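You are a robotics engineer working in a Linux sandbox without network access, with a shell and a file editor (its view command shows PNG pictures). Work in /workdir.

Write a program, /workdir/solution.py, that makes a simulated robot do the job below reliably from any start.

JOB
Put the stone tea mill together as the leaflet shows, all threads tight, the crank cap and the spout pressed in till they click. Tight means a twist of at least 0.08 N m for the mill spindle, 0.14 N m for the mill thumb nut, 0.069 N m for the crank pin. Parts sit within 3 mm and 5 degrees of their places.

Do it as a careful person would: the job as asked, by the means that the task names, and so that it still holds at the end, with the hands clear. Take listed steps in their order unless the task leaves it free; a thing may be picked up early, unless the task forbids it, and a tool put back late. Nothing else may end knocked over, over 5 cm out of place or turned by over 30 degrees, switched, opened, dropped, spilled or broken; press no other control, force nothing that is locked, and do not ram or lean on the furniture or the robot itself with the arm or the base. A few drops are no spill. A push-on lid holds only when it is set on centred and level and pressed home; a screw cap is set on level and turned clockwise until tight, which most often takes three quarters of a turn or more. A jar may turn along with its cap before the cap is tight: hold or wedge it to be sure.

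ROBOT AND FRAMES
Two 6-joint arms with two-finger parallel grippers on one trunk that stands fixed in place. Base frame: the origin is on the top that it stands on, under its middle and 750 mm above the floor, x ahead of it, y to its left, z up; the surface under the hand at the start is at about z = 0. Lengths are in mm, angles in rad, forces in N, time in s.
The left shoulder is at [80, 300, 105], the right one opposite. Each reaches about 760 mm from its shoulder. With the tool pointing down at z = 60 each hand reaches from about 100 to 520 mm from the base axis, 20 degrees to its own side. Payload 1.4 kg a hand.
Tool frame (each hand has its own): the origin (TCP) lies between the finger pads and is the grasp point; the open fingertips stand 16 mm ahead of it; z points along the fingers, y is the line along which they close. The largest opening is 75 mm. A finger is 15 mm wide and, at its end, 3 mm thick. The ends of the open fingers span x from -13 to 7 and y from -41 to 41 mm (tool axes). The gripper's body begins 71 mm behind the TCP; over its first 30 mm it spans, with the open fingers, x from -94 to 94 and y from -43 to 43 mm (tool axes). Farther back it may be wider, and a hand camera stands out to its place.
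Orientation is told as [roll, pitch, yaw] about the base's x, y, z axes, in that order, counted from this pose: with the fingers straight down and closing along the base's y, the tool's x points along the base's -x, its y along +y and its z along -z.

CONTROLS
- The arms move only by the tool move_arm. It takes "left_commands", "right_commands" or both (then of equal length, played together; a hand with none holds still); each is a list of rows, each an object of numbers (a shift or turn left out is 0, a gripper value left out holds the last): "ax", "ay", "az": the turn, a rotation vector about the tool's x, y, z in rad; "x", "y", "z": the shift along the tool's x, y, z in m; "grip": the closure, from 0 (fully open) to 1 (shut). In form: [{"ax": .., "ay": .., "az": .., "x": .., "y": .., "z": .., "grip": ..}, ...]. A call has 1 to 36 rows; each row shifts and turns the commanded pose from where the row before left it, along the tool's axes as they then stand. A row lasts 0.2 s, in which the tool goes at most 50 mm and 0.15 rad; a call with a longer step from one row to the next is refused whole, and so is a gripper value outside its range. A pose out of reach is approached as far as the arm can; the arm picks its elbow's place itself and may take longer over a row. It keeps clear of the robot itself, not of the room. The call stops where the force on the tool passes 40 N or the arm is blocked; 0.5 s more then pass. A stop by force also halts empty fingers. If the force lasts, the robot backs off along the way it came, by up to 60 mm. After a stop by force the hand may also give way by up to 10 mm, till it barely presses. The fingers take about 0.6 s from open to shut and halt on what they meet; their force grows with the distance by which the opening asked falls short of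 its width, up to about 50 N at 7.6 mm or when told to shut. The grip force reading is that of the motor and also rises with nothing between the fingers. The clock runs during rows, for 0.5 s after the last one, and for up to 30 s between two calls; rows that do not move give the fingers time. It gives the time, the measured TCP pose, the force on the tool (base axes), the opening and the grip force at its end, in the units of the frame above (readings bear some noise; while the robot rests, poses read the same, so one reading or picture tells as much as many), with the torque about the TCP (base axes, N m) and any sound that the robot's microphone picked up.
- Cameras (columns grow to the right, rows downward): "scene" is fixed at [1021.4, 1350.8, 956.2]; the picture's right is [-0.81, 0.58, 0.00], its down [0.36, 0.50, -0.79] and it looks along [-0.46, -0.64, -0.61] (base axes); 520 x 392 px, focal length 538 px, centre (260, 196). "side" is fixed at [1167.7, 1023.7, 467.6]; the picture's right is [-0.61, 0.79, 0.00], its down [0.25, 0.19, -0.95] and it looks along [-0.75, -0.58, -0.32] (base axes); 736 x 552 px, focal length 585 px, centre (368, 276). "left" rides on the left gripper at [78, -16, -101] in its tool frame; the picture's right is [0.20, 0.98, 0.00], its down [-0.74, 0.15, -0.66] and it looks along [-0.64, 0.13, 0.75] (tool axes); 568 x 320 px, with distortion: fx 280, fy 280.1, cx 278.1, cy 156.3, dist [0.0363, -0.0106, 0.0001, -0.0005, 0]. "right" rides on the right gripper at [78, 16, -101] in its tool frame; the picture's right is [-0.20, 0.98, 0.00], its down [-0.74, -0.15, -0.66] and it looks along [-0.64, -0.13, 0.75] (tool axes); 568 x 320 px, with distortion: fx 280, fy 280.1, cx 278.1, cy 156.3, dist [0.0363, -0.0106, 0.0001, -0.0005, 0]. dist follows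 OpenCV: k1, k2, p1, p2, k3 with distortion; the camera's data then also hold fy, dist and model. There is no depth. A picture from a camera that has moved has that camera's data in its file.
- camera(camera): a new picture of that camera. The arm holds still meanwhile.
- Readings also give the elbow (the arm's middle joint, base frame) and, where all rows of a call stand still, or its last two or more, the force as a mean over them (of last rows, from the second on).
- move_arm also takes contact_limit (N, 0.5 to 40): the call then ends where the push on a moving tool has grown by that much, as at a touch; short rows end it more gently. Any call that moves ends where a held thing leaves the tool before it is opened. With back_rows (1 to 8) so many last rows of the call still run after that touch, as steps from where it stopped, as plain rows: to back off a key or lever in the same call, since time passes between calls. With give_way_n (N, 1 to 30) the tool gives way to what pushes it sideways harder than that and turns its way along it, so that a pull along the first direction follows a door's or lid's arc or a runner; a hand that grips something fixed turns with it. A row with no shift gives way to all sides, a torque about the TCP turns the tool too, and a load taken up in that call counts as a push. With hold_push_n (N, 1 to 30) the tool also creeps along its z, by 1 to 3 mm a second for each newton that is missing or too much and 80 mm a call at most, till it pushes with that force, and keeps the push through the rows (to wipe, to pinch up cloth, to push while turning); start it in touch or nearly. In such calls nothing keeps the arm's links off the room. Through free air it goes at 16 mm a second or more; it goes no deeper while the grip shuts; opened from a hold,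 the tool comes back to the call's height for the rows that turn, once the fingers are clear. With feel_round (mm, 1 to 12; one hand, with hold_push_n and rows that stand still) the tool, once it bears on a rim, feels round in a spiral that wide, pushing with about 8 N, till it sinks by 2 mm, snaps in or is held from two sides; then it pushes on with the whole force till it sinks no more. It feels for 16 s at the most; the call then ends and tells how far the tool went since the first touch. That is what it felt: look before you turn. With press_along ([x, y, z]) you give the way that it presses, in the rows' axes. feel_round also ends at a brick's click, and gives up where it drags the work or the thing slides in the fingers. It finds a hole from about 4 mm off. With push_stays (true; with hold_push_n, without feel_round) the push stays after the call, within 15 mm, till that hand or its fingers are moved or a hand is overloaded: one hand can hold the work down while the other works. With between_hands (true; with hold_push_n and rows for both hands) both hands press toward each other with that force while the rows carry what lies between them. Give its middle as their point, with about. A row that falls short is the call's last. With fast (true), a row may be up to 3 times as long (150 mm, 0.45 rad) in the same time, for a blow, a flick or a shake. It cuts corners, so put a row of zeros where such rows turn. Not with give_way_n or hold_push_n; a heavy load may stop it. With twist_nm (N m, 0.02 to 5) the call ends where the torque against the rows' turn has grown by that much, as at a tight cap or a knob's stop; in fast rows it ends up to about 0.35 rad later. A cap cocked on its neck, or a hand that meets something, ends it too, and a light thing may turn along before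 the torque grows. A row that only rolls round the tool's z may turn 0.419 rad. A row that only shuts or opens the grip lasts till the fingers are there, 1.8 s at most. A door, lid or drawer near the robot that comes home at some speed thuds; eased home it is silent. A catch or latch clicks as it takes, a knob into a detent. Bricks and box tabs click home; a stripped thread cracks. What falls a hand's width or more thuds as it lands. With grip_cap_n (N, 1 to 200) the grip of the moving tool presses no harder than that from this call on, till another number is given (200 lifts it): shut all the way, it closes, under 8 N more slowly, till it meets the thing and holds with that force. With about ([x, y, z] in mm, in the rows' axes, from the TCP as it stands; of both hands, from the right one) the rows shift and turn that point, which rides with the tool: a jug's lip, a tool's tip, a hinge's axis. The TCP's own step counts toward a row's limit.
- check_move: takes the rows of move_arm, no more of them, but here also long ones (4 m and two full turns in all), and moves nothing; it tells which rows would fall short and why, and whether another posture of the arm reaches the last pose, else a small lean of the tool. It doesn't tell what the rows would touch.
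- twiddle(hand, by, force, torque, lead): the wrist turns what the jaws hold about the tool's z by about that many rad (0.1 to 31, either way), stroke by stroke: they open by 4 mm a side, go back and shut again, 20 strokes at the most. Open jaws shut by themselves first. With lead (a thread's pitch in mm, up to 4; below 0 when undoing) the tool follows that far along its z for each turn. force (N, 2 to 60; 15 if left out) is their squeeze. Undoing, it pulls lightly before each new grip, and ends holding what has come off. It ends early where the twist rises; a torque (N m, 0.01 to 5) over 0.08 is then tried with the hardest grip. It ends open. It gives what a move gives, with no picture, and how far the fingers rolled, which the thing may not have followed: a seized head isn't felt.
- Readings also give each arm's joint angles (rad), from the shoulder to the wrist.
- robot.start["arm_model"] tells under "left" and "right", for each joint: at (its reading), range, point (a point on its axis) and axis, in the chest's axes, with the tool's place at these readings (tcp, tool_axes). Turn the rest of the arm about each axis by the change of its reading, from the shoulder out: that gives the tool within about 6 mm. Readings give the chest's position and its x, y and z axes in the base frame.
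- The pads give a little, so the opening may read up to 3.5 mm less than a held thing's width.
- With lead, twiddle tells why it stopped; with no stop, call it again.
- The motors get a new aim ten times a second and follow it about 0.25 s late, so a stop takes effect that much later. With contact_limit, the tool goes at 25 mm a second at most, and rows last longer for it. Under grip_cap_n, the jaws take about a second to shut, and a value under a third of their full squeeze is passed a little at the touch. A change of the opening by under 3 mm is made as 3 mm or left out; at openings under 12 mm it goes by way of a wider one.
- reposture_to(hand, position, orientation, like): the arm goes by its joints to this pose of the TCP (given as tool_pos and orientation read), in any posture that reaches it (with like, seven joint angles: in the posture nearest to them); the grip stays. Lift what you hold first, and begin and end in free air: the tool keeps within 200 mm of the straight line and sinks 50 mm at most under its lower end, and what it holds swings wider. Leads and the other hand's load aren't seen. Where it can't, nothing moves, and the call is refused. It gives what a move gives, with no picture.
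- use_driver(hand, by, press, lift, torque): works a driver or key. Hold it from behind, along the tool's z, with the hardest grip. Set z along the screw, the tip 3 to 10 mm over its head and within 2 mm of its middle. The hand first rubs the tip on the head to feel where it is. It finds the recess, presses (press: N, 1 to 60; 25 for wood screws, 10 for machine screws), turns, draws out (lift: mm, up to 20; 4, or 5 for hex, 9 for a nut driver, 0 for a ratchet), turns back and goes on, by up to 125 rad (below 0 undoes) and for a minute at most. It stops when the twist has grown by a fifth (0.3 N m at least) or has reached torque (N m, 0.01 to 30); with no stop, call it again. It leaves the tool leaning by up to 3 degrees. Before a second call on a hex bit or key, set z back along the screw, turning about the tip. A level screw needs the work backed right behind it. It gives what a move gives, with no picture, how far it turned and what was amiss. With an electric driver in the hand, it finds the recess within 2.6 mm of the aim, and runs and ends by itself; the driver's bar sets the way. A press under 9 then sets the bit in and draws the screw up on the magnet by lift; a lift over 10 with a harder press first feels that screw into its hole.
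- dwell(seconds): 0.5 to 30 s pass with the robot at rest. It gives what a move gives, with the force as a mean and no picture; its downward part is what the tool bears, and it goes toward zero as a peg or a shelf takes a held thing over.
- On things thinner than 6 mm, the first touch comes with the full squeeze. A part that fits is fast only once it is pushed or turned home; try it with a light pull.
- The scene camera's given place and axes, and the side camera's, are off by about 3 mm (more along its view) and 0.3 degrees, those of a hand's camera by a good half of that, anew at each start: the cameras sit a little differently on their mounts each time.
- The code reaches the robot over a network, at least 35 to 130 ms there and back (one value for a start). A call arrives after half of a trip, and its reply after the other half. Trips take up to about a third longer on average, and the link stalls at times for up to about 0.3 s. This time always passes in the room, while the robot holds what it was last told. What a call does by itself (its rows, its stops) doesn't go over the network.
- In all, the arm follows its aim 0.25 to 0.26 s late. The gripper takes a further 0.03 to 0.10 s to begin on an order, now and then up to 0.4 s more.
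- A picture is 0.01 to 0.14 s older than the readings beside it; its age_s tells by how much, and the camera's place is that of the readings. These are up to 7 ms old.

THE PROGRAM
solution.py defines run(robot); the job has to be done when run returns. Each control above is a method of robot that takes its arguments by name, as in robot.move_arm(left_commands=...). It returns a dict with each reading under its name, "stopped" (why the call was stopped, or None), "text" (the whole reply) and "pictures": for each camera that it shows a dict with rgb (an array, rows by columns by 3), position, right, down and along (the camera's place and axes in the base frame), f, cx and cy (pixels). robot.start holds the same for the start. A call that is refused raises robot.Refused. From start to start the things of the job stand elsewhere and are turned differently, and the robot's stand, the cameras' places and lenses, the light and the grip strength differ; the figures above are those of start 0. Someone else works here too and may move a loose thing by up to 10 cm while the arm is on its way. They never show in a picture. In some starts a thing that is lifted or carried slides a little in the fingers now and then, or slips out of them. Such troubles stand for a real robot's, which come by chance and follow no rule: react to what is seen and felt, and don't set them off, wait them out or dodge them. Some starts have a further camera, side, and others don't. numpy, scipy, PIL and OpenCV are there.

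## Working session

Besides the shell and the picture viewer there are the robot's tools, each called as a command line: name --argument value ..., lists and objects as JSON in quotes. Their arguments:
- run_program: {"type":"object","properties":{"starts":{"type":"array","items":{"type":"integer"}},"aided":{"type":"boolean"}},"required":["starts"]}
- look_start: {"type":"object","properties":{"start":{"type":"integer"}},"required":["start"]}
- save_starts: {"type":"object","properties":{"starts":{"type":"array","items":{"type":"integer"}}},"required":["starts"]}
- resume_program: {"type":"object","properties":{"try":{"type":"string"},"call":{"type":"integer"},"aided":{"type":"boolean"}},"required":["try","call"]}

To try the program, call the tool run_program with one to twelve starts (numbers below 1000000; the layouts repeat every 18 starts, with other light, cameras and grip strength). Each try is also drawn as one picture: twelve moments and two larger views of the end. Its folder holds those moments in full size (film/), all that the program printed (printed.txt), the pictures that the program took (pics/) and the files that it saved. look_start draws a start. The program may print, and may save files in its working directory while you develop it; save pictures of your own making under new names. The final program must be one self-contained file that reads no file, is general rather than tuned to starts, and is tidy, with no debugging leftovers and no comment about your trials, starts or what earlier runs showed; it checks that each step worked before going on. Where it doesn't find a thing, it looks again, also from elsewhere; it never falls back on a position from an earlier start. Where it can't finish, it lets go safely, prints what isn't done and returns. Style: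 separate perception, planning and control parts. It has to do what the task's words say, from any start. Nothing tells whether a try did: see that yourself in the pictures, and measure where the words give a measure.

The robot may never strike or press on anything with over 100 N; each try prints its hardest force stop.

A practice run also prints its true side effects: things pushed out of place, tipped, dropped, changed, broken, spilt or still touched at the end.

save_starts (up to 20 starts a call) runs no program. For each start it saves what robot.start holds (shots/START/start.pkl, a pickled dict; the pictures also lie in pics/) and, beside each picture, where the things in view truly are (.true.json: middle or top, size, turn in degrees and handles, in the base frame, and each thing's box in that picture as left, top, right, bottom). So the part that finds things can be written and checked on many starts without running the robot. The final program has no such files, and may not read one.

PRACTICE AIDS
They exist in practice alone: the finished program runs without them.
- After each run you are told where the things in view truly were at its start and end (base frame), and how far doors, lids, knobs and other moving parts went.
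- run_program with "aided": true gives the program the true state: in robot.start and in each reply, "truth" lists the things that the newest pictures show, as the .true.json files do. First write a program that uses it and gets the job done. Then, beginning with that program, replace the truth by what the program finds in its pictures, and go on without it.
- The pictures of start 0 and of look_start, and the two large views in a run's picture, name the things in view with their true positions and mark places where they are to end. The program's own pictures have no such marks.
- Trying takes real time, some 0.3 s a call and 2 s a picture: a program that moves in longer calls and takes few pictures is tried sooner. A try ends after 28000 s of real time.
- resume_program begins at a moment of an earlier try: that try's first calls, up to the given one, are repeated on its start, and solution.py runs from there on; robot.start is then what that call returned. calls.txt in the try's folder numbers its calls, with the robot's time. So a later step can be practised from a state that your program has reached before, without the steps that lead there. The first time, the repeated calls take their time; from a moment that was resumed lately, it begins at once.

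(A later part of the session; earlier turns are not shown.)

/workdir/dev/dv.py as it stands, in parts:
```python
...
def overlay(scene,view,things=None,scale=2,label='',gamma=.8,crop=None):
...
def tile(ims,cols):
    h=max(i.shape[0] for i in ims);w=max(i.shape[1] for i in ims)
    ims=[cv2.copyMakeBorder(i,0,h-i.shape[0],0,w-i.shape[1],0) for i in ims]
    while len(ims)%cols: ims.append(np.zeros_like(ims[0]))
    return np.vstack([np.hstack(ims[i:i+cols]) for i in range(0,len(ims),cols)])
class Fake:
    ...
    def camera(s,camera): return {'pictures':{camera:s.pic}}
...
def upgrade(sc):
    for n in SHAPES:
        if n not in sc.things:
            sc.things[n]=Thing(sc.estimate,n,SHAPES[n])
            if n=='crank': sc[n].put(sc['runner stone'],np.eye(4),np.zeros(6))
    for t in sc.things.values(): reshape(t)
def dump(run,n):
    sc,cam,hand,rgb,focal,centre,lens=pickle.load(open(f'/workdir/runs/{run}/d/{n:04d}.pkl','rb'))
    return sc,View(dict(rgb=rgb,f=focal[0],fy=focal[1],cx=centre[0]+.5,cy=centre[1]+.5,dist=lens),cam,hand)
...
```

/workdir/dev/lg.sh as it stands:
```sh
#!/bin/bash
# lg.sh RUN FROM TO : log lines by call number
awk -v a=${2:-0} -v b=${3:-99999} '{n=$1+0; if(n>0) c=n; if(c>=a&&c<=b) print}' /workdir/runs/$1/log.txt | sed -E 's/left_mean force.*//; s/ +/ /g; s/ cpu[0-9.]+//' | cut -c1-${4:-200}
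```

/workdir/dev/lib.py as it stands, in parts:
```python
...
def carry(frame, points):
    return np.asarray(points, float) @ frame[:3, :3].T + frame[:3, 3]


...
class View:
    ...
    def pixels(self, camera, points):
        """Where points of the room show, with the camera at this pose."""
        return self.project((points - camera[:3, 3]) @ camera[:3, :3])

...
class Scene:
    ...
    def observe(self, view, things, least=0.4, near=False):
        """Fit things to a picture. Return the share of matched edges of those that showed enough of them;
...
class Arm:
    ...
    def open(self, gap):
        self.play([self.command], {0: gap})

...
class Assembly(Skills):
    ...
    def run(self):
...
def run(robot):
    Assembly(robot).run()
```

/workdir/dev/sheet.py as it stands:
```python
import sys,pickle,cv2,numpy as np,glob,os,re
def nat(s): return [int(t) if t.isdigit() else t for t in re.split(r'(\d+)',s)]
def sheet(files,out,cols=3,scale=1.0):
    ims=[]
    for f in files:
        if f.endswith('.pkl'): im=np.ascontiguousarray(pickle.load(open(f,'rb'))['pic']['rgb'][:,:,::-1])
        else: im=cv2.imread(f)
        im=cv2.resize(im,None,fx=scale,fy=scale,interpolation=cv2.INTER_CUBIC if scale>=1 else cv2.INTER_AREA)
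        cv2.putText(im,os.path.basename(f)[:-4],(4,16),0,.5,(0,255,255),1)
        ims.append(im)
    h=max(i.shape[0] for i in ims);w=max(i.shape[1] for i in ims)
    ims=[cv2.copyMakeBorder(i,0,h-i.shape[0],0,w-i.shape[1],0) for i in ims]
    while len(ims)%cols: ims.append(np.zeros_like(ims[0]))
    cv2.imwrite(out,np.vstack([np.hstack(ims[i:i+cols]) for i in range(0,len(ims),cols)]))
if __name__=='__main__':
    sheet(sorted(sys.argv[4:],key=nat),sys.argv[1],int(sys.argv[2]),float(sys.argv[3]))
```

```bash
cd /workdir; python3 dev/sheet.py tmp/a.png 2 1.0 runs/014_start37/v/0{264,267,273,276}.jpg; for s in 36 38 39 40 41 42 43 44 45 46 47; do echo "-- $s"; awk '/===== 3/{f=1} /===== 4/{f=0} f' runs/014_start$s/log.txt | grep -E "lower.slide|need nut|line_up.go" | grep -v "reach_for" | tail -n +4 | head -9 | sed -E 's/left_mean force.*//; s/ +/ /g' | cut -c1-150| grep -E "lower" ; done
```

```text
-- 36
 244 418.1 l lower.slide n4 p(276,459,173) lag(-1.5,0.2,2.9) F(1,1,2) Tz0.00 g24.9/30 rel(0.9,0.1,7.1)(-0.1,0.1) 
 245 418.9 l lower.slide n1 p(276,459,173) lag(-2.2,0.6,7.9) F(-1,-1,7) Tz0.05 g24.9/30 rel(1.4,0.5,7.0)(-0.6,0.8) 
-- 38
 277 473.1 r lower.slide n4 p(251,-93,175) lag(-1.1,-1.9,6.3) F(-1,-0,6) Tz-0.03 g25.3/30 rel(-0.2,1.1,10.9)(0.3,-0.0) 
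 283 478.8 r lower.slide n5 p(249,-93,172) lag(-1.6,-1.2,2.4) F(-0,-1,2) Tz-0.01 g25.3/30 rel(0.2,-1.1,8.1)(-0.2,0.2) 
-- 39
 262 441.9 l lower.slide n4 p(269,452,173) lag(-2.3,-0.5,-1.3) F(0,0,1) Tz0.01 g25.0/34 rel(0.2,0.1,7.7)(0.1,-0.4) stops so far: 1, the hardest at 45 
 263 442.7 l lower.slide n1 p(270,451,172) lag(-2.1,-1.2,4.3) F(0,-0,5) Tz0.01 g25.0/34 rel(-0.3,-0.3,7.5)(-0.4,0.3) stops so far: 1, the hardest at 4
-- 40
 240 387.4 l lower.slide n4 p(275,536,176) lag(0.9,-1.3,2.1) F(-0,1,4) Tz0.00 g24.8/32 rel(0.5,-0.2,11.1)(-0.2,0.1) 
 248 394.2 l lower.slide n4 p(275,536,176) lag(0.0,-1.3,3.7) F(-0,0,3) Tz-0.03 g24.8/32 rel(0.6,-0.7,11.5)(0.0,-0.0) 
-- 41
 246 379.3 l lower.slide n5 p(278,526,172) lag(0.3,-2.5,3.4) F(0,2,4) Tz0.01 g25.2/33 rel(-0.5,0.9,7.9)(-0.1,0.4) 
 247 380.1 l lower.slide n1 p(278,526,172) lag(0.6,-2.8,9.0) F(-1,0,6) Tz0.00 g25.2/34 rel(-0.6,0.5,7.6)(-0.7,1.0) 
-- 42
 250 407.2 l lower.slide n4 p(302,552,173) lag(-0.8,-0.3,0.3) F(1,0,3) Tz-0.01 g24.8/32 rel(0.3,-0.2,7.7)(-0.1,0.0) 
 251 408.0 l lower.slide n1 p(302,552,173) lag(-1.0,-0.3,5.8) F(0,0,6) Tz0.03 g24.8/32 rel(0.5,-0.3,7.6)(-0.7,0.7) 
-- 43
 218 340.7 r lower.slide n4 p(293,-362,176) lag(-1.6,-0.9,6.7) F(-0,1,5) Tz0.01 g25.1/31 rel(-0.0,-1.3,12.4)(-0.1,-1.0) 
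 225 347.2 r lower.slide n5 p(293,-361,172) lag(-1.4,-0.8,3.4) F(1,1,4) Tz-0.03 g25.1/31 rel(-0.8,-1.3,8.2)(-0.1,-0.3) 
-- 44
 252 430.7 r lower.slide n4 p(297,-99,172) lag(-0.0,-0.4,1.2) F(1,0,2) Tz0.02 g24.9/31 rel(0.5,-0.1,8.2)(-0.2,-0.4) 
 253 431.6 r lower.slide n2 p(297,-99,172) lag(-0.0,-0.2,7.1) F(0,0,5) Tz0.01 g24.9/31 rel(0.1,-0.0,7.9)(0.3,-1.0) 
-- 45
 239 412.9 l lower.slide n4 p(306,529,173) lag(-3.1,-3.5,3.5) F(0,-0,4) Tz0.01 g25.3/32 rel(0.3,0.7,7.7)(0.2,-0.4) 
 240 413.7 l lower.slide n1 p(306,529,172) lag(-3.1,-3.4,8.9) F(1,-1,5) Tz0.02 g25.3/32 rel(0.6,0.5,7.4)(-0.4,0.2) 
-- 46
 257 463.0 r lower.slide n4 p(305,-98,173) lag(-1.5,-0.1,2.0) F(0,1,1) Tz-0.01 g25.0/31 rel(0.8,-0.3,8.5)(-0.0,0.1) 
 258 464.0 r lower.slide n2 p(305,-98,172) lag(-1.4,-0.1,8.3) F(0,0,5) Tz0.05 g25.0/31 rel(0.6,-0.0,8.2)(0.5,-0.5) 
-- 47
 230 407.6 r lower.slide n4 p(300,-360,173) lag(-1.1,2.4,4.0) F(1,-1,0) Tz0.01 g25.5/33 rel(-0.7,-0.8,8.6)(-0.0,-0.6) 
 231 408.5 r lower.slide n2 p(301,-361,172) lag(-0.9,1.7,9.5) F(-1,0,7) Tz0.00 g25.5/34 rel(0.1,-0.4,7.6)(-0.1,-1.4) 
```

View /workdir/tmp/a.png

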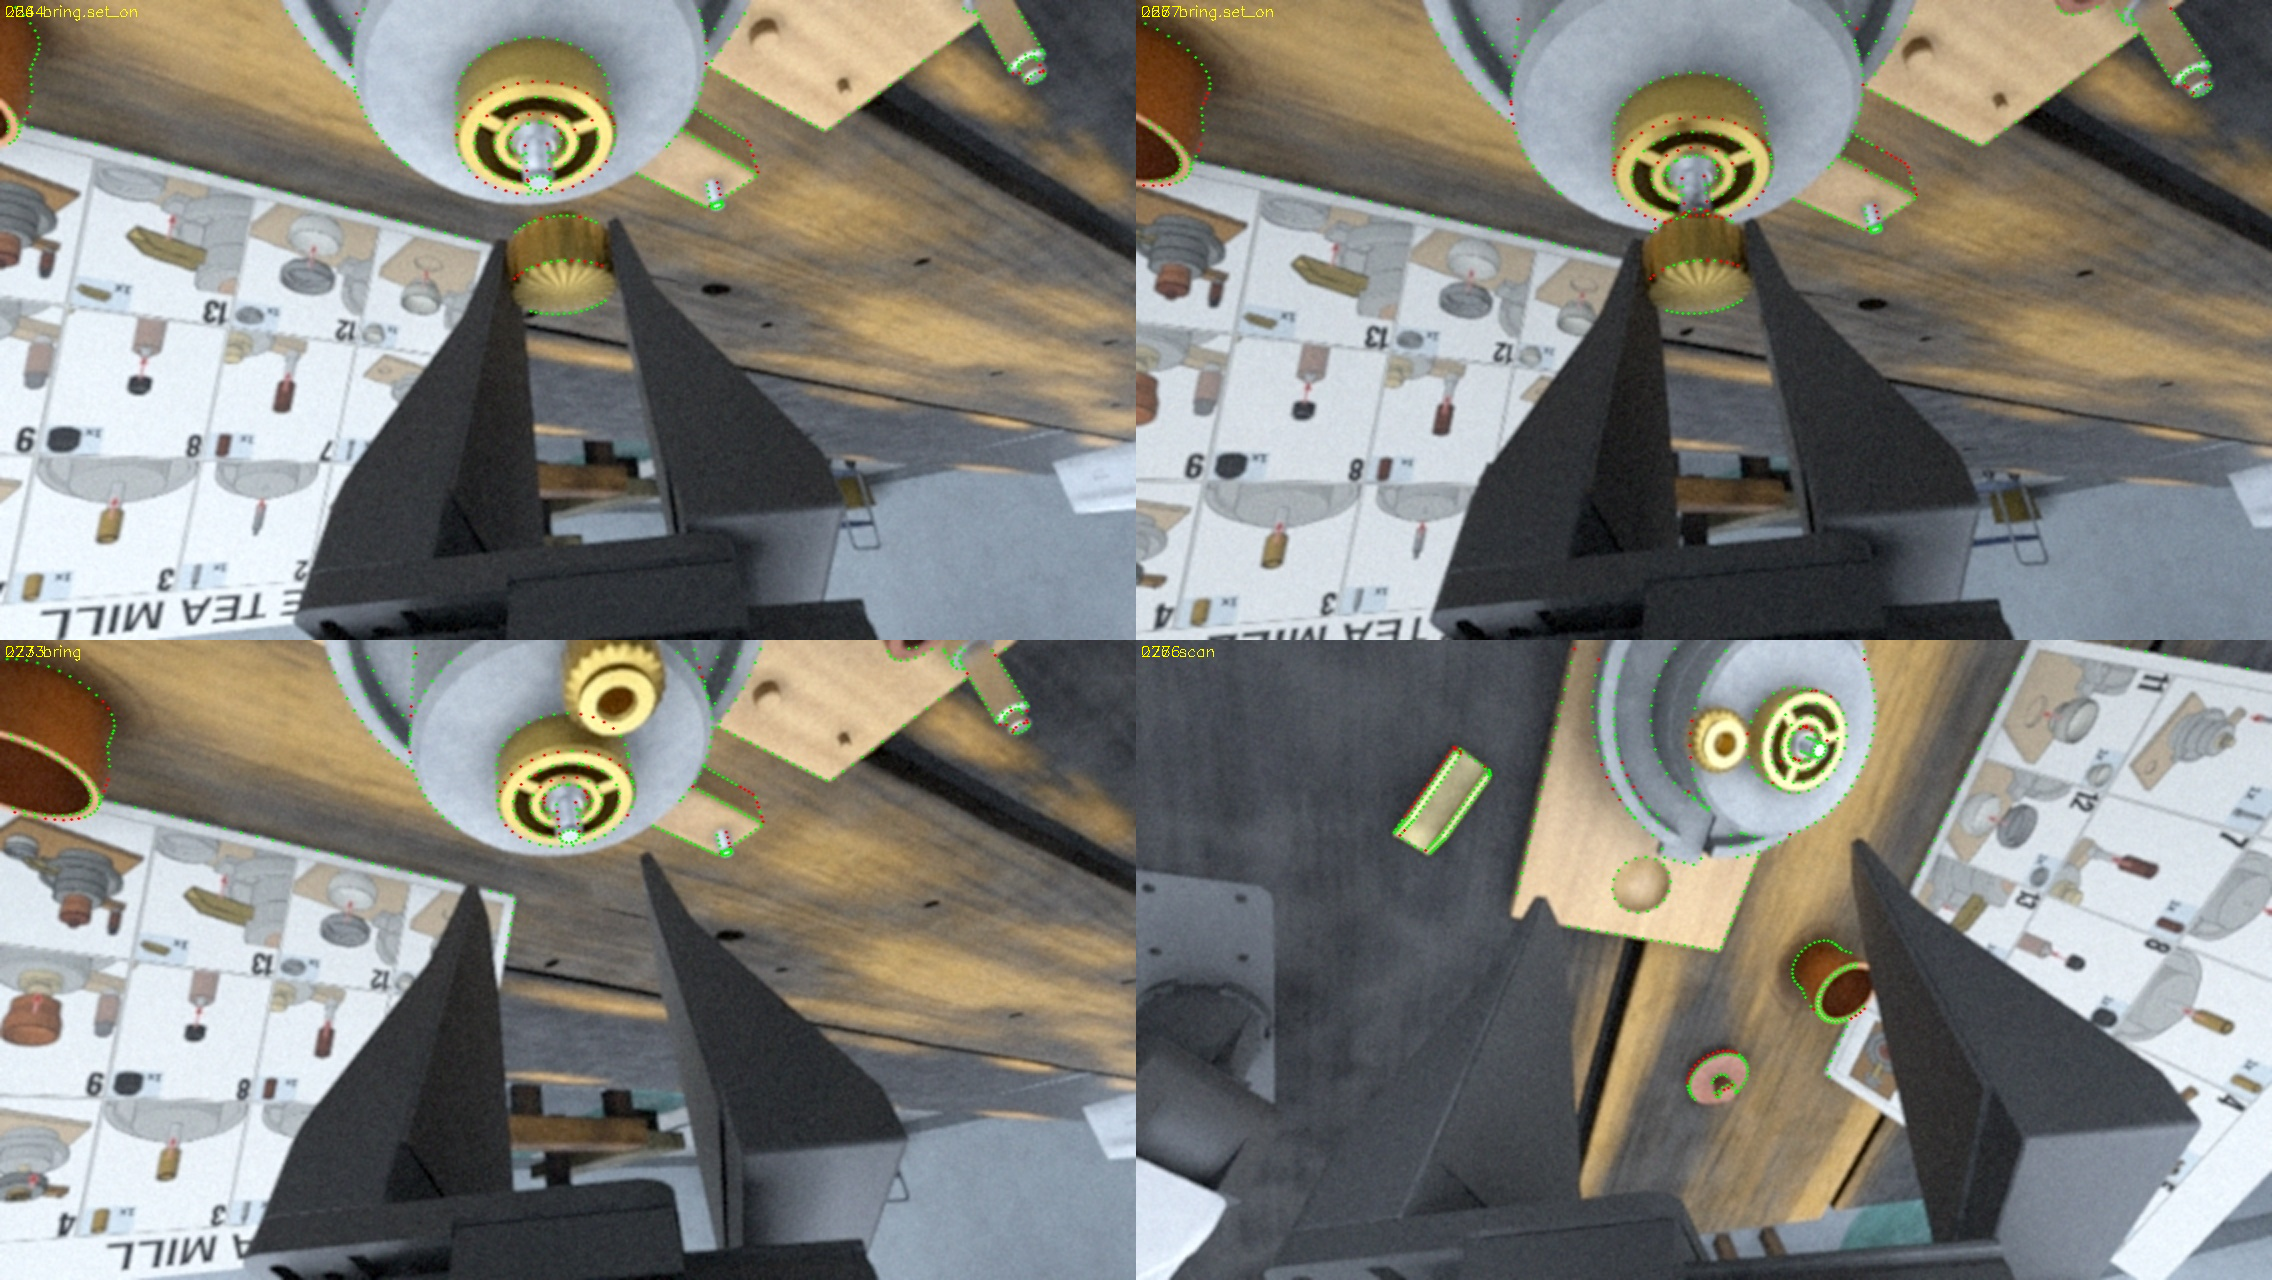

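```bash
cd /workdir; cat dev/dv.py; ls runs/014_start37/pics | head -5; ls runs/014_start37/
```

```text
"""dev helpers around lib"""
import sys,pickle,glob,json,time,re,os
from lib import *
np.set_printoptions(precision=2,suppress=True,linewidth=170)
def nat(s): return [int(t) if t.isdigit() else t for t in re.split(r'(\d+)',s)]
HEIGHT={'mill base':110,'peg board':20,'mill spindle':59.3,'brass sleeve':40,'runner stone':46,'mill thumb nut':17,'crank pin':65,'crank grip':44,'crank cap':16,'copper hopper':50,'hopper lid':33,'powder bowl':34,'powder sieve':18,'bamboo spout':18,'paper cup':146,'other paper cup':146,'leaflet':265}
def true_pose(t):
    T=upright(*t['centre'],np.radians(t['yaw']))@shift(z=-HEIGHT[t['name']]/2)
    return T@shift({'mill base':-40,'runner stone':22.5}.get(t['name'],0))
def shot_truth(k):
    T={}
    for f in glob.glob(f'/workdir/shots/{k}/pics/*.true.json'):
        for t in json.load(open(f))['things']:
            if t['name']=='paper cup' and 'paper cup' in T and T['paper cup']['centre']!=t['centre']: T['other paper cup']=t
            else: T[t['name']]=t
    if 'leaflet' not in T and k in LEAF: T['leaflet']=dict(name='leaflet',centre=[*LEAF[k][:2],133],yaw=LEAF[k][2])
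    return T
LEAF={0:(-59,641,89),3:(-22,643,89),4:(-96,640,90),5:(-107,679,89),6:(-106,712,89),7:(704,-436,-91),9:(-96,640,90),14:(42,628,94)}
def seed(scene,truth,sig=1.0,noise=0,rng=None):
    for n,t in truth.items():
        if n in SHAPES and n not in PEGS:
            T=true_pose(t); T[2,3]=0
            if noise: T[:2,3]+=rng.normal(0,noise,2)
            scene[n].put(None,T,spread(max(sig,noise),.3,.002,.015 if n in('mill base','peg board','runner stone','bamboo spout','leaflet') else 0)); scene[n].trust=2
    for n,p in PEGS.items(): scene[n].put(scene['peg board'],shift(*p),spread(.4,.1,.005,0))
def overlay(scene,view,things=None,scale=2,label='',gamma=.8,crop=None):
    things=[t for t in scene.things.values() if t.known] if things is None else things
    im=cv2.resize((255*(view.rgb[:,:,::-1]/255.)**gamma).astype(np.uint8),None,fx=scale,fy=scale,interpolation=cv2.INTER_CUBIC)
    for t,e in scene.edges(view,things).items():
        if len(e)==0: continue
        m,c=e.measure(view,.45)
        for u,ok in zip(e.pixels,(c>0)&(np.abs(m)<.9)):
            cv2.circle(im,tuple(np.round(((u+.5)*scale-.5)*16).astype(int).tolist()),13,(0,255,0) if ok else (0,0,255),-1,cv2.LINE_AA,4)
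    if crop: im=im[int(crop[1]*scale):int(crop[3]*scale),int(crop[0]*scale):int(crop[2]*scale)].copy()
    cv2.putText(im,label,(4,16),0,.5,(0,255,255),1); return im
def tile(ims,cols):
    h=max(i.shape[0] for i in ims);w=max(i.shape[1] for i in ims)
    ims=[cv2.copyMakeBorder(i,0,h-i.shape[0],0,w-i.shape[1],0) for i in ims]
    while len(ims)%cols: ims.append(np.zeros_like(ims[0]))
    return np.vstack([np.hstack(ims[i:i+cols]) for i in range(0,len(ims),cols)])
class Fake:
    def __init__(s,k): s.start=pickle.load(open(f'/workdir/shots/{k}/start.pkl','rb'))
    def camera(s,camera): return {'pictures':{camera:s.pic}}
def short(sh): return ' '.join('%s=%.2f'%(t.name.split()[-1],v) for t,v in sh.items())
def dpose(A,B):
    D=inverse(A)@B; return np.r_[D[:3,3],turn_vector(D[:3,:3])/DEG]
def reshape(t):
    n=Thing(Filter(),t.name,SHAPES.get(t.name.rstrip(' 0123456789'),t.shape)); t.shape,t.corners,t.middle,t.size=n.shape,n.corners,n.middle,n.size
def upgrade(sc):
    for n in SHAPES:
        if n not in sc.things:
            sc.things[n]=Thing(sc.estimate,n,SHAPES[n])
            if n=='crank': sc[n].put(sc['runner stone'],np.eye(4),np.zeros(6))
    for t in sc.things.values(): reshape(t)
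def dump(run,n):
    sc,cam,hand,rgb,focal,centre,lens=pickle.load(open(f'/workdir/runs/{run}/d/{n:04d}.pkl','rb'))
    return sc,View(dict(rgb=rgb,f=focal[0],fy=focal[1],cx=centre[0]+.5,cy=centre[1]+.5,dist=lens),cam,hand)
def replay(s):
    """survey of run 013: job, truth and a generator of views"""
    st,rec,truth=pickle.load(open(f'/workdir/runs/013_start{s}/survey.pkl','rb'))
    r=Fake(s%18); r.start=st; job=Assembly(r)
    def views():
        for side,rep,p in rec:
            if side=='scene':
                cam=Frame(job.scene.estimate); cam.put(None,picture_pose(p),spread(3,5,.005,.005)); yield side,View(p,cam)
            else:
                a=job.arms[side=='right']; a.reply=rep; r.pic=p; yield side,a.view()
    return job,truth,views()
SURVEYS=(18,19,21,22,23,24,25,26,27,30,31,32)
000_left.json
000_left.png
000_right.json
000_right.png
000_scene.json
calls.txt
d
film
film.png
log.txt
pics
printed.txt
s0.state
s1.state
s2.state
solution.py
t273.state
v
```

```bash
cd /workdir; cat > dev/crop.py <<'P'
"""crop.py OUT THING SIZE run:call ... : zoomed crops round a thing (raw and with edges)"""
import sys; sys.path.insert(0,'/workdir/dev')
from dv import *
def crop(run,n,name,half,scale,fit=False):
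    sc,v=dump(run,n); upgrade(sc); t=sc[name]
    c=v.pixels(v.camera.pose,carry(t.pose,t.middle)); 
    if fit: sc.observe(v,[t],0)
    x0,y0=np.clip(np.round(c-half),0,v.size-2*half).astype(int); box=(x0,y0,x0+2*half,y0+2*half)
    return np.vstack([overlay(sc,v,[],scale,f'{run[-2:]}:{n}',crop=box),overlay(sc,v,[t],scale,'',crop=box)])
if __name__=='__main__':
    half=int(sys.argv[3]); ims=[]
    for a in sys.argv[4:]:
        r,n=a.split(':'); ims.append(crop(r,int(n),sys.argv[2],half,max(1,int(190/half)),True))
    cv2.imwrite(sys.argv[1],tile(ims,min(5,len(ims))))
P
python3 dev/crop.py tmp/a.png "mill thumb nut" 45 014_start37:255 014_start37:261 014_start37:264 014_start37:267 014_start44:250; grep -h "need nut" runs/014_start*/log.txt | awk '{print $3,$5}' | sort | uniq -c | awk '{printf "%s:%s(g%s) ",$2,$1,$3}'
```

```text
nut=0.26:1(g1) nut=0.41:1(g7) nut=0.47:1(g7) nut=0.48:1(g7) nut=0.49:1(g7) nut=0.51:1(g7) nut=0.53:1(g1) nut=0.53:2(g7) nut=0.55:1(g7) nut=0.56:1(g1) nut=0.57:1(g1) nut=0.57:1(g7) nut=0.58:2(g1) nut=0.59:1(g1) nut=0.59:1(g7) nut=0.60:3(g7) nut=0.61:2(g1) nut=0.61:1(g7) nut=0.62:2(g1) nut=0.63:1(g1) nut=0.63:3(g7) nut=0.64:2(g7) nut=0.65:2(g1) nut=0.65:2(g7) nut=0.66:2(g1) nut=0.66:2(g7) nut=0.67:1(g1) nut=0.67:1(g7) nut=0.68:2(g1) nut=0.68:1(g7) nut=0.69:2(g1) nut=0.69:2(g7) nut=0.70:1(g1) nut=0.70:2(g7) nut=0.71:2(g7) nut=0.72:1(g1) nut=0.72:2(g7) nut=0.73:5(g1) nut=0.73:2(g7) nut=0.74:3(g1) nut=0.74:1(g7) nut=0.75:1(g0) nut=0.75:4(g1) nut=0.76:4(g0) nut=0.77:1(g0) nut=0.78:5(g0) nut=0.79:2(g0) nut=0.81:2(g0) nut=0.82:4(g0) nut=0.83:1(g0) nut=0.84:2(g0) nut=0.85:1(g0) nut=0.86:1(g0) nut=0.88:1(g0) nut=0.89:1(g0) nut=0.95:1(g0) Traceback (most recent call last):
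  File "/workdir/dev/crop.py", line 13, in <module>
    r,n=a.split(':'); ims.append(crop(r,int(n),sys.argv[2],half,max(1,int(190/half)),True))
                                 ~~~~^^^^^^^^^^^^^^^^^^^^^^^^^^^^^^^^^^^^^^^^^^^^^^^^^^^^^
  File "/workdir/dev/crop.py", line 5, in crop
    sc,v=dump(run,n); upgrade(sc); t=sc[name]
         ~~~~^^^^^^^
  File "/workdir/dev/dv.py", line 56, in dump
    sc,cam,hand,rgb,focal,centre,lens=pickle.load(open(f'/workdir/runs/{run}/d/{n:04d}.pkl','rb'))
                                                  ~~~~^^^^^^^^^^^^^^^^^^^^^^^^^^^^^^^^^^^^^^^^^^^
FileNotFoundError: [Errno 2] No such file or directory: '/workdir/runs/014_start44/d/0250.pkl'
```

View /workdir/tmp/a.png

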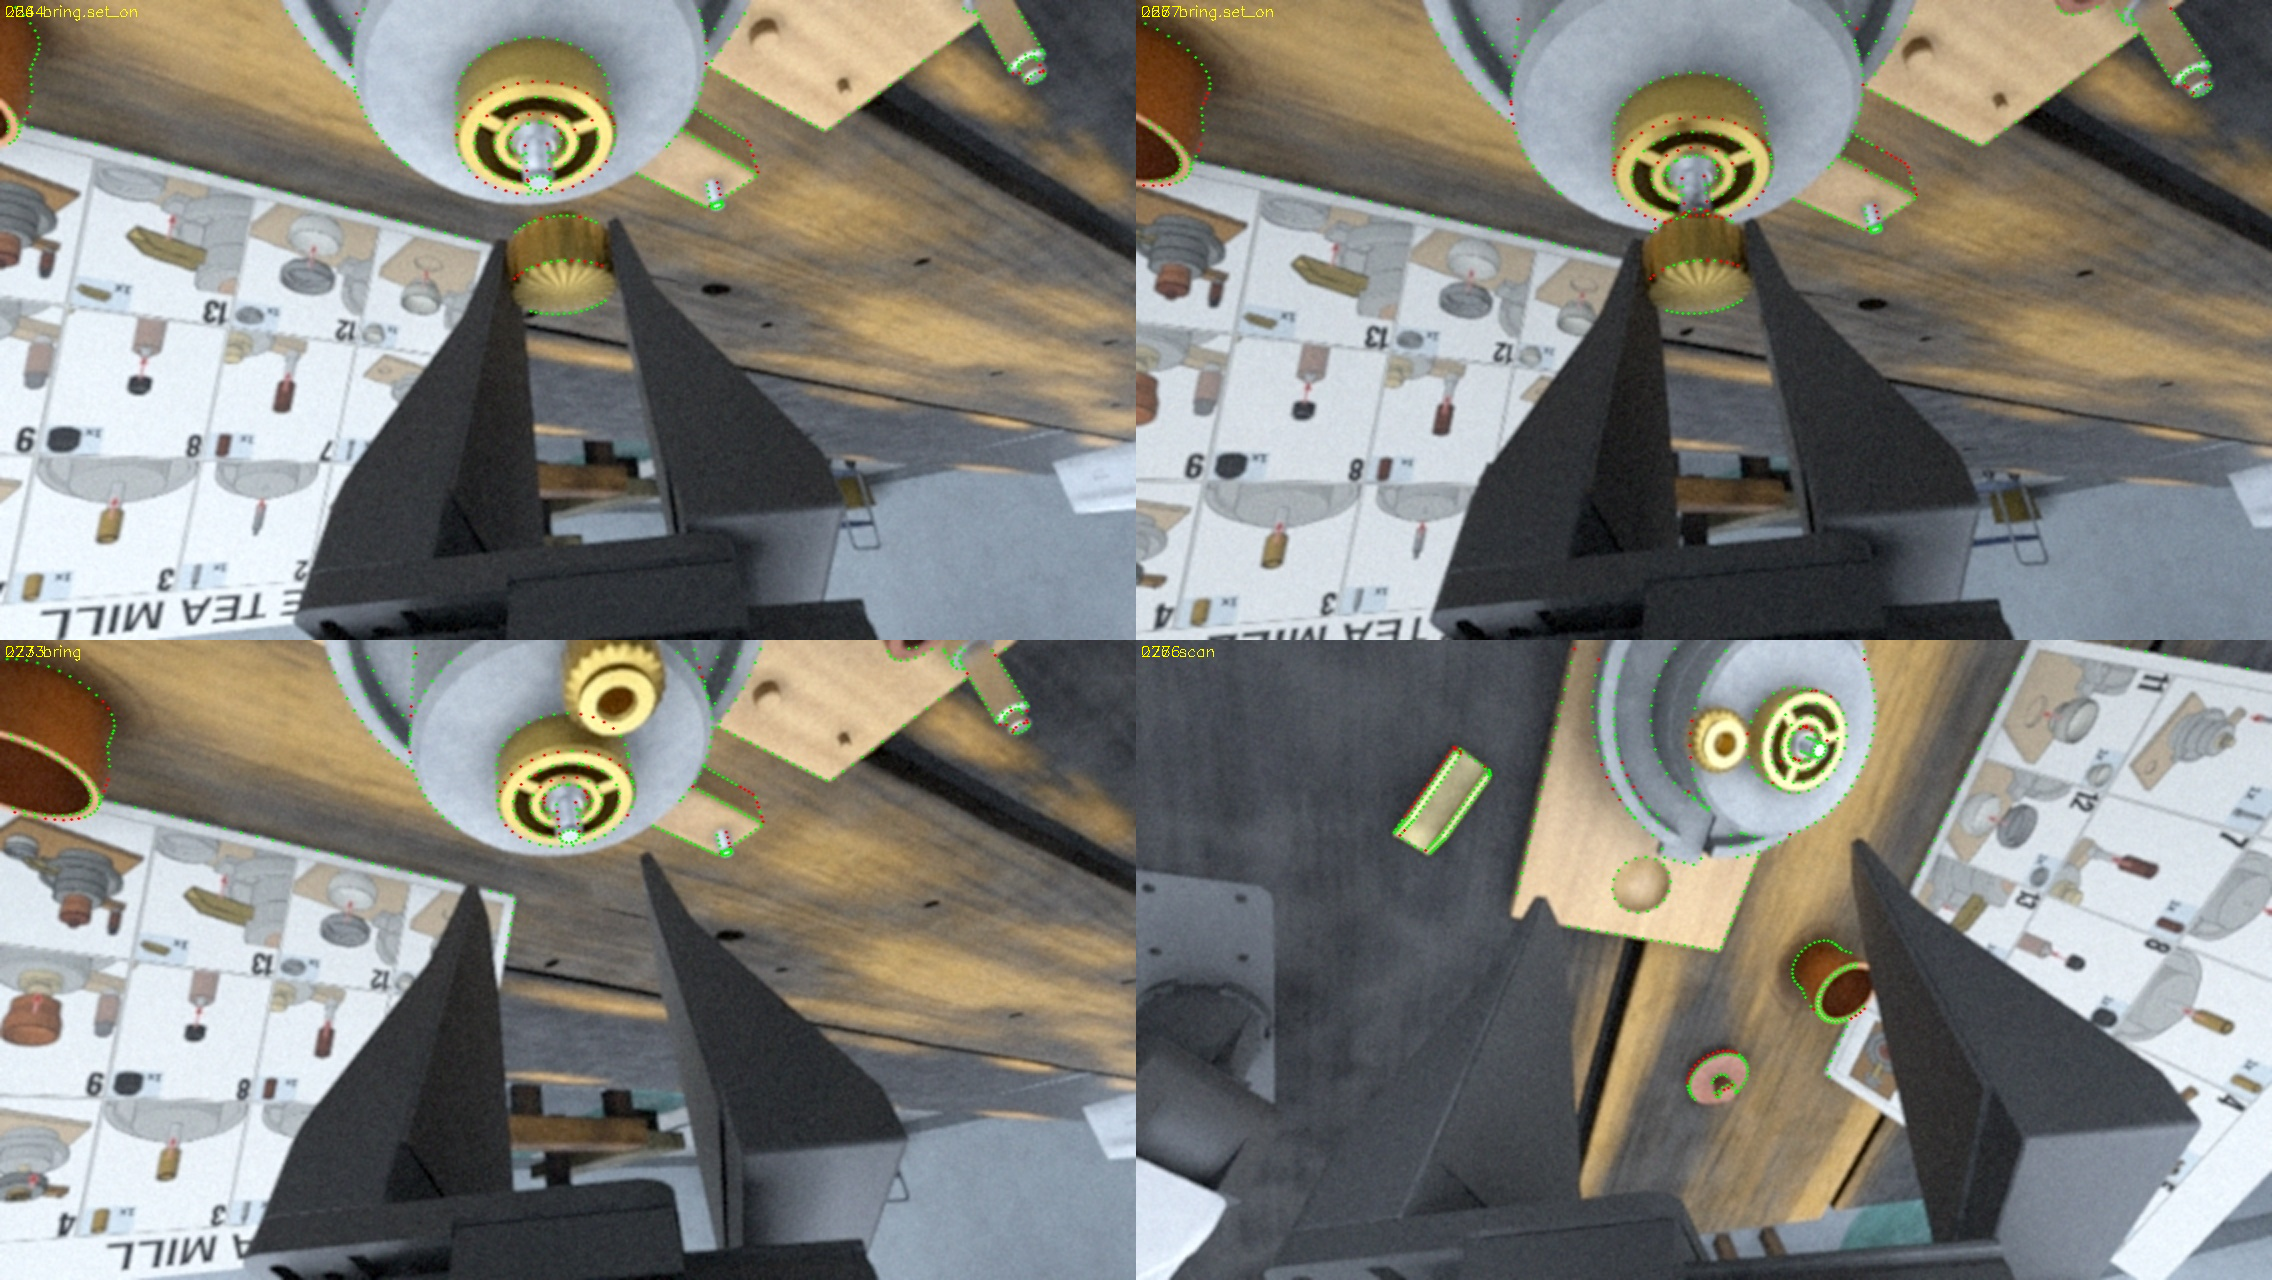

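```bash
cd /workdir; python3 dev/crop.py tmp/a.png "mill thumb nut" 45 014_start37:255 014_start37:261 014_start37:264 014_start37:267
```

```text
(no output)
```

View /workdir/tmp/a.png

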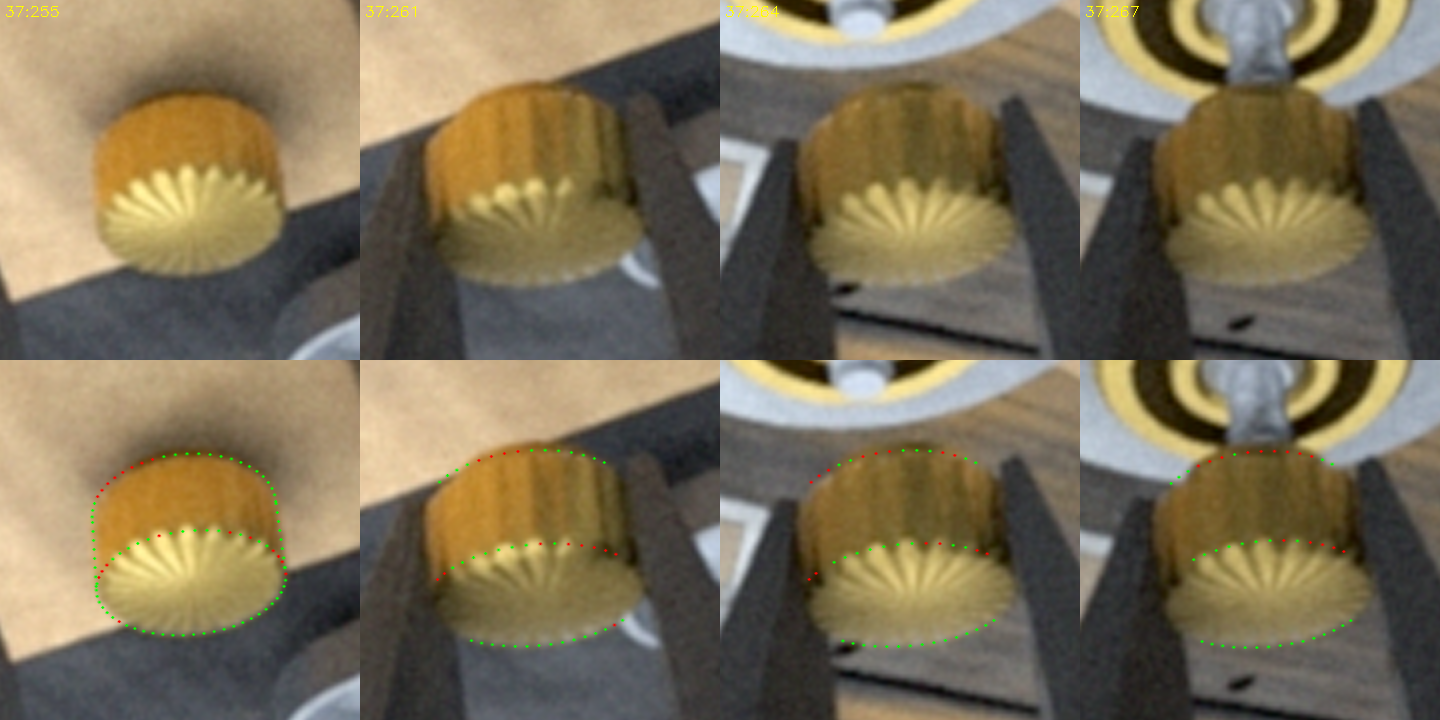

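```bash
cd /workdir; python3 - <<'P'
import re,glob
for f in sorted(glob.glob('runs/014_start*/log.txt')):
    step=None;who=''
    for l in open(f):
        if l.startswith('====='): step=l.split(None,2)[2].strip()
        m=re.match(r'\s*(\d+)\s+look (\S+)',l)
        if m: who=m.group(2)
        m=re.match(r'\s*(\d+)\s+need (\S+)=(\S+) guesses (\d+) moved \((.*)\) (\S+)deg',l)
        if m:
            d=[float(x) for x in m.group(5).split(',')]
            if int(m.group(4))>0 and (sum(x*x for x in d)**.5>1.8 or float(m.group(6))>4) and 'shove' not in who: print(f[14:16],m.group(1),who,m.group(2),m.group(3),'g',m.group(4),d,m.group(6))
P
grep -h "left the tool" runs/014_start*/log.txt | cut -c1-150
```

```text
36 207 inspect.look crank 0.73 g 6 [-0.1, 0.1, -0.1] 14.7
36 551 pick.look grip 0.66 g 7 [1.4, 1.7, -0.3] 2.6
36 591 reach_for.look crank 0.48 g 6 [-0.0, 0.0, -0.0] 6.3
36 613 set_on.look cap 0.72 g 7 [-0.2, 0.0, 0.1] 5.1
36 755 set_on.look sieve 0.76 g 1 [-1.0, 1.6, -0.8] 0.3
36 758 set_on.look sieve 0.78 g 1 [0.3, -0.4, -5.4] 2.4
37 264 set_on.look nut 0.70 g 7 [2.3, 1.9, -1.3] 2.1
38 222 set_on.look stone 0.63 g 7 [-1.2, -2.3, -2.1] 3.5
38 271 set_on.look nut 0.51 g 7 [1.0, 1.5, -0.9] 1.5
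38 686 set_on.look lid 0.68 g 7 [-0.1, -0.2, -5.1] 0.4
38 766 reach_for.look spout 0.84 g 2 [0.1, -0.8, 0.3] 178.8
38 815 inspect.look bowl 0.49 g 1 [-0.4, -10.3, -0.0] 0.0
38 818 reach_for.look bowl 0.47 g 1 [1.3, 11.1, 0.0] 0.0
38 829 set_on.look base 0.57 g 1 [-2.6, -2.2, -0.0] 1.7
38 836 set_on.look bowl 0.45 g 7 [-2.4, -7.3, 0.2] 4.7
39 40 pick.look spindle 0.57 g 7 [-1.5, 1.0, -1.4] 1.3
39 43 set_on.look spindle 0.64 g 7 [0.3, 0.8, -1.4] 7.9
39 148 reach_for.look sleeve 0.76 g 1 [3.1, 6.7, 0.0] 0.1
39 536 set_on.look cap 0.77 g 3 [2.9, 1.0, -0.5] 4.9
39 539 set_on.look cap 0.70 g 7 [1.5, 0.7, -2.0] 2.2
39 574 put_down.look cap 0.57 g 7 [-1.9, -1.7, 1.7] 22.1
39 581 reach_for.look cap 0.58 g 1 [-1.1, -2.4, -0.2] 0.0
40 196 bring.look stone 0.54 g 1 [-1.3, 0.2, 4.1] 2.8
40 528 pick.look grip 0.75 g 7 [-0.1, -1.7, 0.7] 3.5
40 790 set_on.look spout 0.85 g 1 [0.4, 0.3, -1.8] 3.1
40 825 inspect.look bowl 0.72 g 1 [4.9, 3.7, -0.0] 0.0
41 565 pick.look cap 0.53 g 7 [2.9, 1.6, -1.1] 11.6
41 568 put_down.look cap 0.70 g 7 [0.0, -0.6, 0.2] 9.3
41 587 set_on.look cap 0.67 g 7 [0.2, -0.0, -0.8] 4.8
42 485 screw.look crank 0.57 g 6 [-0.0, 0.0, -0.0] 5.4
42 535 set_on.look cap 0.79 g 3 [2.6, 1.9, -1.2] 2.7
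42 556 bring.look cap 0.57 g 1 [-0.9, -0.0, 3.1] 1.0
42 572 press.look cap 0.75 g 1 [0.6, -2.4, 0.3] 4.0
42 594 inspect.look crank 0.67 g 6 [-0.0, 0.0, 0.0] 7.3
42 613 inspect.look crank 0.60 g 6 [0.0, 0.0, 0.0] 8.1
42 632 inspect.look crank 0.64 g 6 [0.0, -0.0, 0.0] 8.1
42 651 inspect.look crank 0.67 g 6 [0.0, 0.0, -0.0] 8.0
43 29 set_on.look spindle 0.76 g 2 [-1.8, 0.6, -0.7] 4.6
43 214 set_on.look nut 0.66 g 7 [-1.6, 0.5, 0.7] 7.0
43 431 screw.look crank 0.62 g 6 [-0.0, -0.0, -0.0] 5.2
43 452 screw.look crank 0.66 g 6 [-0.0, -0.0, -0.0] 5.9
43 463 screw.look crank 0.64 g 6 [0.0, -0.0, 0.0] 5.6
43 533 pick.look cap 0.62 g 7 [-1.6, -1.0, 0.6] 10.9
43 754 inspect.look sieve 0.75 g 1 [1.1, 1.7, -0.5] 0.2
44 728 inspect.look bowl 0.66 g 1 [0.5, -2.0, 0.0] 0.0
45 197 bring.look stone 0.70 g 1 [-1.8, 0.3, 1.2] 1.4
45 552 pick.look cap 0.78 g 3 [2.0, 1.8, -1.8] 2.1
45 577 bring.look cap 0.72 g 1 [0.5, 1.6, 4.9] 0.6
46 261 bring.look nut 0.61 g 1 [1.3, 1.0, -1.3] 0.9
46 549 pick.look cap 0.73 g 7 [0.5, 2.7, -1.3] 1.1
46 574 set_on.look cap 0.46 g 7 [4.5, 4.7, 2.7] 15.8
47 465 screw.look crank 0.65 g 6 [-0.0, -0.0, -0.0] 4.7
47 470 screw.look crank 0.71 g 6 [-0.0, -0.0, -0.0] 4.3
```

```bash
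cd /workdir; dev/lg.sh 014_start46 541 590 210 | grep -v "  look\| look "
```

```text
 541 944.6 r reach_for.go n3 p(172,37,53) lag(-1.2,0.3,3.8) F(0,-1,0) Tz0.03 g43.6/0 
 542 need cap=0.87 guesses 0 moved (-0.1,0.2,-0.0) 0.1deg
 543 945.8 r reach_for.go n1 p(173,43,35) lag(-1.8,-1.1,4.2) F(-0,0,1) Tz-0.01 g43.6/0 
 544 946.6 r reach_for.go n1 p(173,46,28) lag(-1.8,-2.2,2.8) F(-0,-3,1) Tz0.04 g43.6/0 
 545 947.4 r settle.slide n1 p(173,46,29) lag(-1.5,-3.0,2.5) F(0,-1,-1) Tz0.03 g43.6/0 
 546 948.6 r pick.close n1 p(173,46,28) lag(-1.8,-2.8,1.8) F(0,-1,0) Tz0.02 g18.8/54 
 547 950.2 r pick.lift n5 p(173,46,39) lag(-1.5,-3.0,-3.2) F(0,-1,-1) Tz0.01 g18.8/53 
 548 951.1 r lift.go n1 p(174,45,57) lag(-0.9,-3.9,-4.4) F(-1,-0,-1) Tz-0.01 g18.8/53 
 549 need cap=0.73 guesses 7 moved (0.5,2.7,-1.3) 1.1deg
 551 956.2 r set_on.travel n17 p(314,-21,235) lag(-0.4,-0.7,4.0) F(2,2,2) Tz-0.04 g18.8/53 rel(1.0,-0.3,32.1)(0.4,-0.1) 
 552 need cap=0.73 guesses 7 moved (0.2,0.2,-0.6) 1.9deg
 552 need base=1.00 guesses 0 moved (0.0,0.0,0.0) 0.0deg
 552 need crank=0.85 guesses 0 moved (-0.0,-0.1,-0.0) 0.0deg
 553 957.9 r line_up.go n1 p(315,-19,213) lag(1.1,0.9,-1.4) F(2,0,2) Tz0.03 g18.8/53 rel(-1.5,1.7,9.5)(-0.6,0.6) 
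 554 958.7 r settle.slide n1 p(313,-22,216) lag(0.5,-0.1,-2.4) F(0,-1,-2) Tz0.04 g18.8/53 rel(1.0,-0.6,13.3)(-0.5,0.5) 
 555 need cap=0.83 guesses 0 moved (-0.2,-0.1,0.1) 0.7deg
 555 need crank=0.72 guesses 6 moved (-0.1,0.0,0.0) 0.1deg
 556 960.8 r line_up.go n1 p(313,-20,217) lag(0.8,0.4,-0.2) F(2,2,0) Tz0.05 g18.8/53 rel(-0.7,0.4,13.8)(0.1,-0.1) 
 557 961.6 r settle.slide n1 p(313,-21,214) lag(0.9,0.2,-0.2) F(1,1,2) Tz-0.03 g18.8/53 rel(0.2,0.0,11.4)(0.0,-0.1) 
 558 963.0 r lower.slide n4 p(312,-21,208) lag(0.5,0.4,5.3) F(0,1,5) Tz0.00 g18.8/53 rel(-0.2,-0.2,5.7)(0.7,-0.7) 
 559 964.3 r set_on.push n3 p(313,-22,208) lag(7.4,6.3,19.1) F(0,2,6) Tz0.02 g18.8/53 rel(0.8,0.5,5.1)(0.9,-0.7) 
 560 965.5 r set_on.push n3 p(313,-22,207) lag(13.7,14.2,31.4) F(0,1,8) Tz0.01 g18.8/53 rel(0.6,0.1,4.0)(0.8,-0.6) 
 561 966.7 r set_on.push n3 p(311,-21,205) lag(19.2,22.5,42.5) F(1,1,13) Tz-0.03 g18.8/54 rel(0.2,-1.3,2.8)(0.9,-0.7) 
 562 967.7 r set_on.push n2 p(311,-22,204) lag(26.1,30.2,52.8) F(-0,-1,14) Tz0.02 g18.8/53 rel(0.9,-1.9,1.8)(0.4,-0.3) 
 563 968.7 r set_on.push n2 p(310,-22,203) lag(32.3,38.8,61.2) F(-1,-1,18) Tz0.02 g18.8/53 rel(0.8,-3.1,0.1)(0.3,0.0) 
 564 969.7 r set_on.push n2 p(310,-22,198) lag(40.4,46.6,65.4) F(0,1,22) Tz0.02 g18.8/53 rel(1.9,-2.7,-4.6)(-0.4,0.5) 
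 565 970.7 r set_on.push n2 p(307,-25,192) lag(44.6,52.8,66.4) F(-0,1,23) Tz0.00 g18.8/53 rel(4.4,-6.1,-11.4)(-1.5,1.5) 
 566 971.7 r set_on.push n2 p(307,-26,191) lag(51.2,59.9,72.8) F(1,3,30) Tz0.02 g18.8/53 rel(5.4,-6.7,-12.0)(-1.7,1.8) 
 567 972.8 r set_on.push n2 p(306,-26,190) lag(57.5,67.8,77.5) F(-1,0,29) Tz0.05 g18.8/53 rel(5.7,-7.5,-13.3)(-2.3,2.1) 
 568 973.9 r set_on.push n2 p(306,-26,189) lag(63.9,75.3,82.3) F(0,2,36) Tz-0.01 g18.8/53 rel(5.9,-7.9,-13.8)(-2.5,2.2) 
 569 975.2 r set_on.push n2 p(309,-23,198) lag(73.9,85.5,96.1) F(-1,-1,6) Tz0.00 g18.8/53 rel(2.8,-3.9,-4.6)(-1.1,0.2) stopped in row 2 (right hand): the force on the tool passed its limit at 40 N (the readings
 570 976.0 r set_on.push n1 p(309,-23,199) lag(-0.0,-0.3,0.2) F(-0,-1,5) Tz-0.03 g18.8/53 rel(3.1,-3.9,-4.4)(-1.1,0.2) stops so far: 1, the hardest at 40 N
 571 976.8 r line_up.go n1 p(312,-23,202) lag(-1.2,-2.0,-15.5) F(-2,-2,-2) Tz-0.06 g18.8/53 rel(2.8,-1.7,-1.2)(-2.4,1.8) stops so far: 1, the hardest at 40 N
 572 977.8 r settle.slide n2 p(313,-20,221) lag(-2.0,-2.1,-12.4) F(-1,-1,-2) Tz-0.02 g18.8/53 rel(-0.3,-0.8,17.4)(-1.9,1.7) stops so far: 1, the hardest at 40 N
 573 978.6 r settle.slide n1 p(313,-19,220) lag(-2.1,-1.5,-10.0) F(1,0,0) Tz-0.02 g18.8/53 rel(-0.7,-0.1,16.6)(-1.8,1.7) stops so far: 1, the hardest at 40 N
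 574 need cap=0.46 guesses 7 moved (4.5,4.7,2.7) 15.8deg
 574 need crank=0.78 guesses 1 moved (0.0,-0.0,-0.0) 0.2deg
 575 980.7 r line_up.go n2 p(311,-20,213) lag(-4.3,0.2,-10.6) F(-2,-3,-5) Tz0.06 g18.8/53 rel(-2.5,-1.2,10.6)(2.8,-2.1) stopped: out of reach right hand out of reach, approached as far as the arm can: row 2 (ro
TROUBLE crank cap | the right arm stopped: out of reach | call 575 in bring.set_on.line_up.go
SAVED t575 call 575 t 980.7
 576 982.0 r recover.lift n5 p(313,-20,215) lag(2.6,0.5,-14.1) F(-1,-1,-2) Tz-0.04 g18.8/53 rel(-3.1,1.6,12.5)(3.1,-2.6) stopped: out of reach right hand out of reach, approached as far as the arm can: row 3 (r
 in recover: the right arm stopped: out of reach
 578 986.1 r put_down.travel n15 p(147,-122,54) lag(-3.2,-3.6,3.6) F(1,0,1) Tz-0.03 g18.8/53 stops so far: 1, the hardest at 40 N
 579 need cap=0.89 guesses 0 moved (-0.1,-0.3,0.3) 0.4deg
 580 987.5 r put_down.go n2 p(151,-117,29) lag(-2.8,-3.0,4.3) F(-1,0,2) Tz-0.04 g18.8/53 stops so far: 1, the hardest at 40 N
 581 988.9 r put_down.slide n4 p(149,-117,18) lag(-4.5,-3.0,5.5) F(0,-1,4) Tz0.03 g18.8/53 stops so far: 1, the hardest at 40 N
 582 989.9 r let_go.open n1 p(149,-118,17) lag(-4.3,-3.6,4.4) F(-1,-0,2) Tz0.02 g33.8/0 stops so far: 1, the hardest at 40 N
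 583 991.4 r let_go.go n4 p(145,-126,62) lag(-3.9,-4.5,-0.9) F(-0,0,-1) Tz-0.04 g33.8/0 stops so far: 1, the hardest at 40 N
 plan transfer right cost 0.9 stop False
 585 995.0 r reach_for.travel n13 p(126,-137,86) lag(-3.7,-3.3,3.4) F(1,0,1) Tz0.00 g43.8/0 stops so far: 1, the hardest at 40 N
 586 need cap=0.38 guesses 1 moved (0.0,0.0,0.0) 0.0deg
 DOUBT crank cap
TROUBLE crank cap | the crank cap isn't where it was | call 586 in bring.pick.reach_for.look
SAVED t586 call 586 t 995.0
 587 996.7 r let_go.open n1 p(126,-137,86) lag(-3.7,-3.4,3.4) F(-0,1,-0) Tz0.01 g43.8/0 stops so far: 1, the hardest at 40 N
 588 998.1 r let_go.go n4 p(113,-151,131) lag(-3.1,-3.0,1.7) F(1,-0,-1) Tz0.04 g43.8/0 stops so far: 1, the hardest at 40 N
 590 1002.8 r look_out.travel n12 p(152,-65,283) lag(-2.4,-0.7,-0.6) F(-2,-2,-3) Tz0.02 g74.8/0 stops so far: 1, the hardest at 40 N
```

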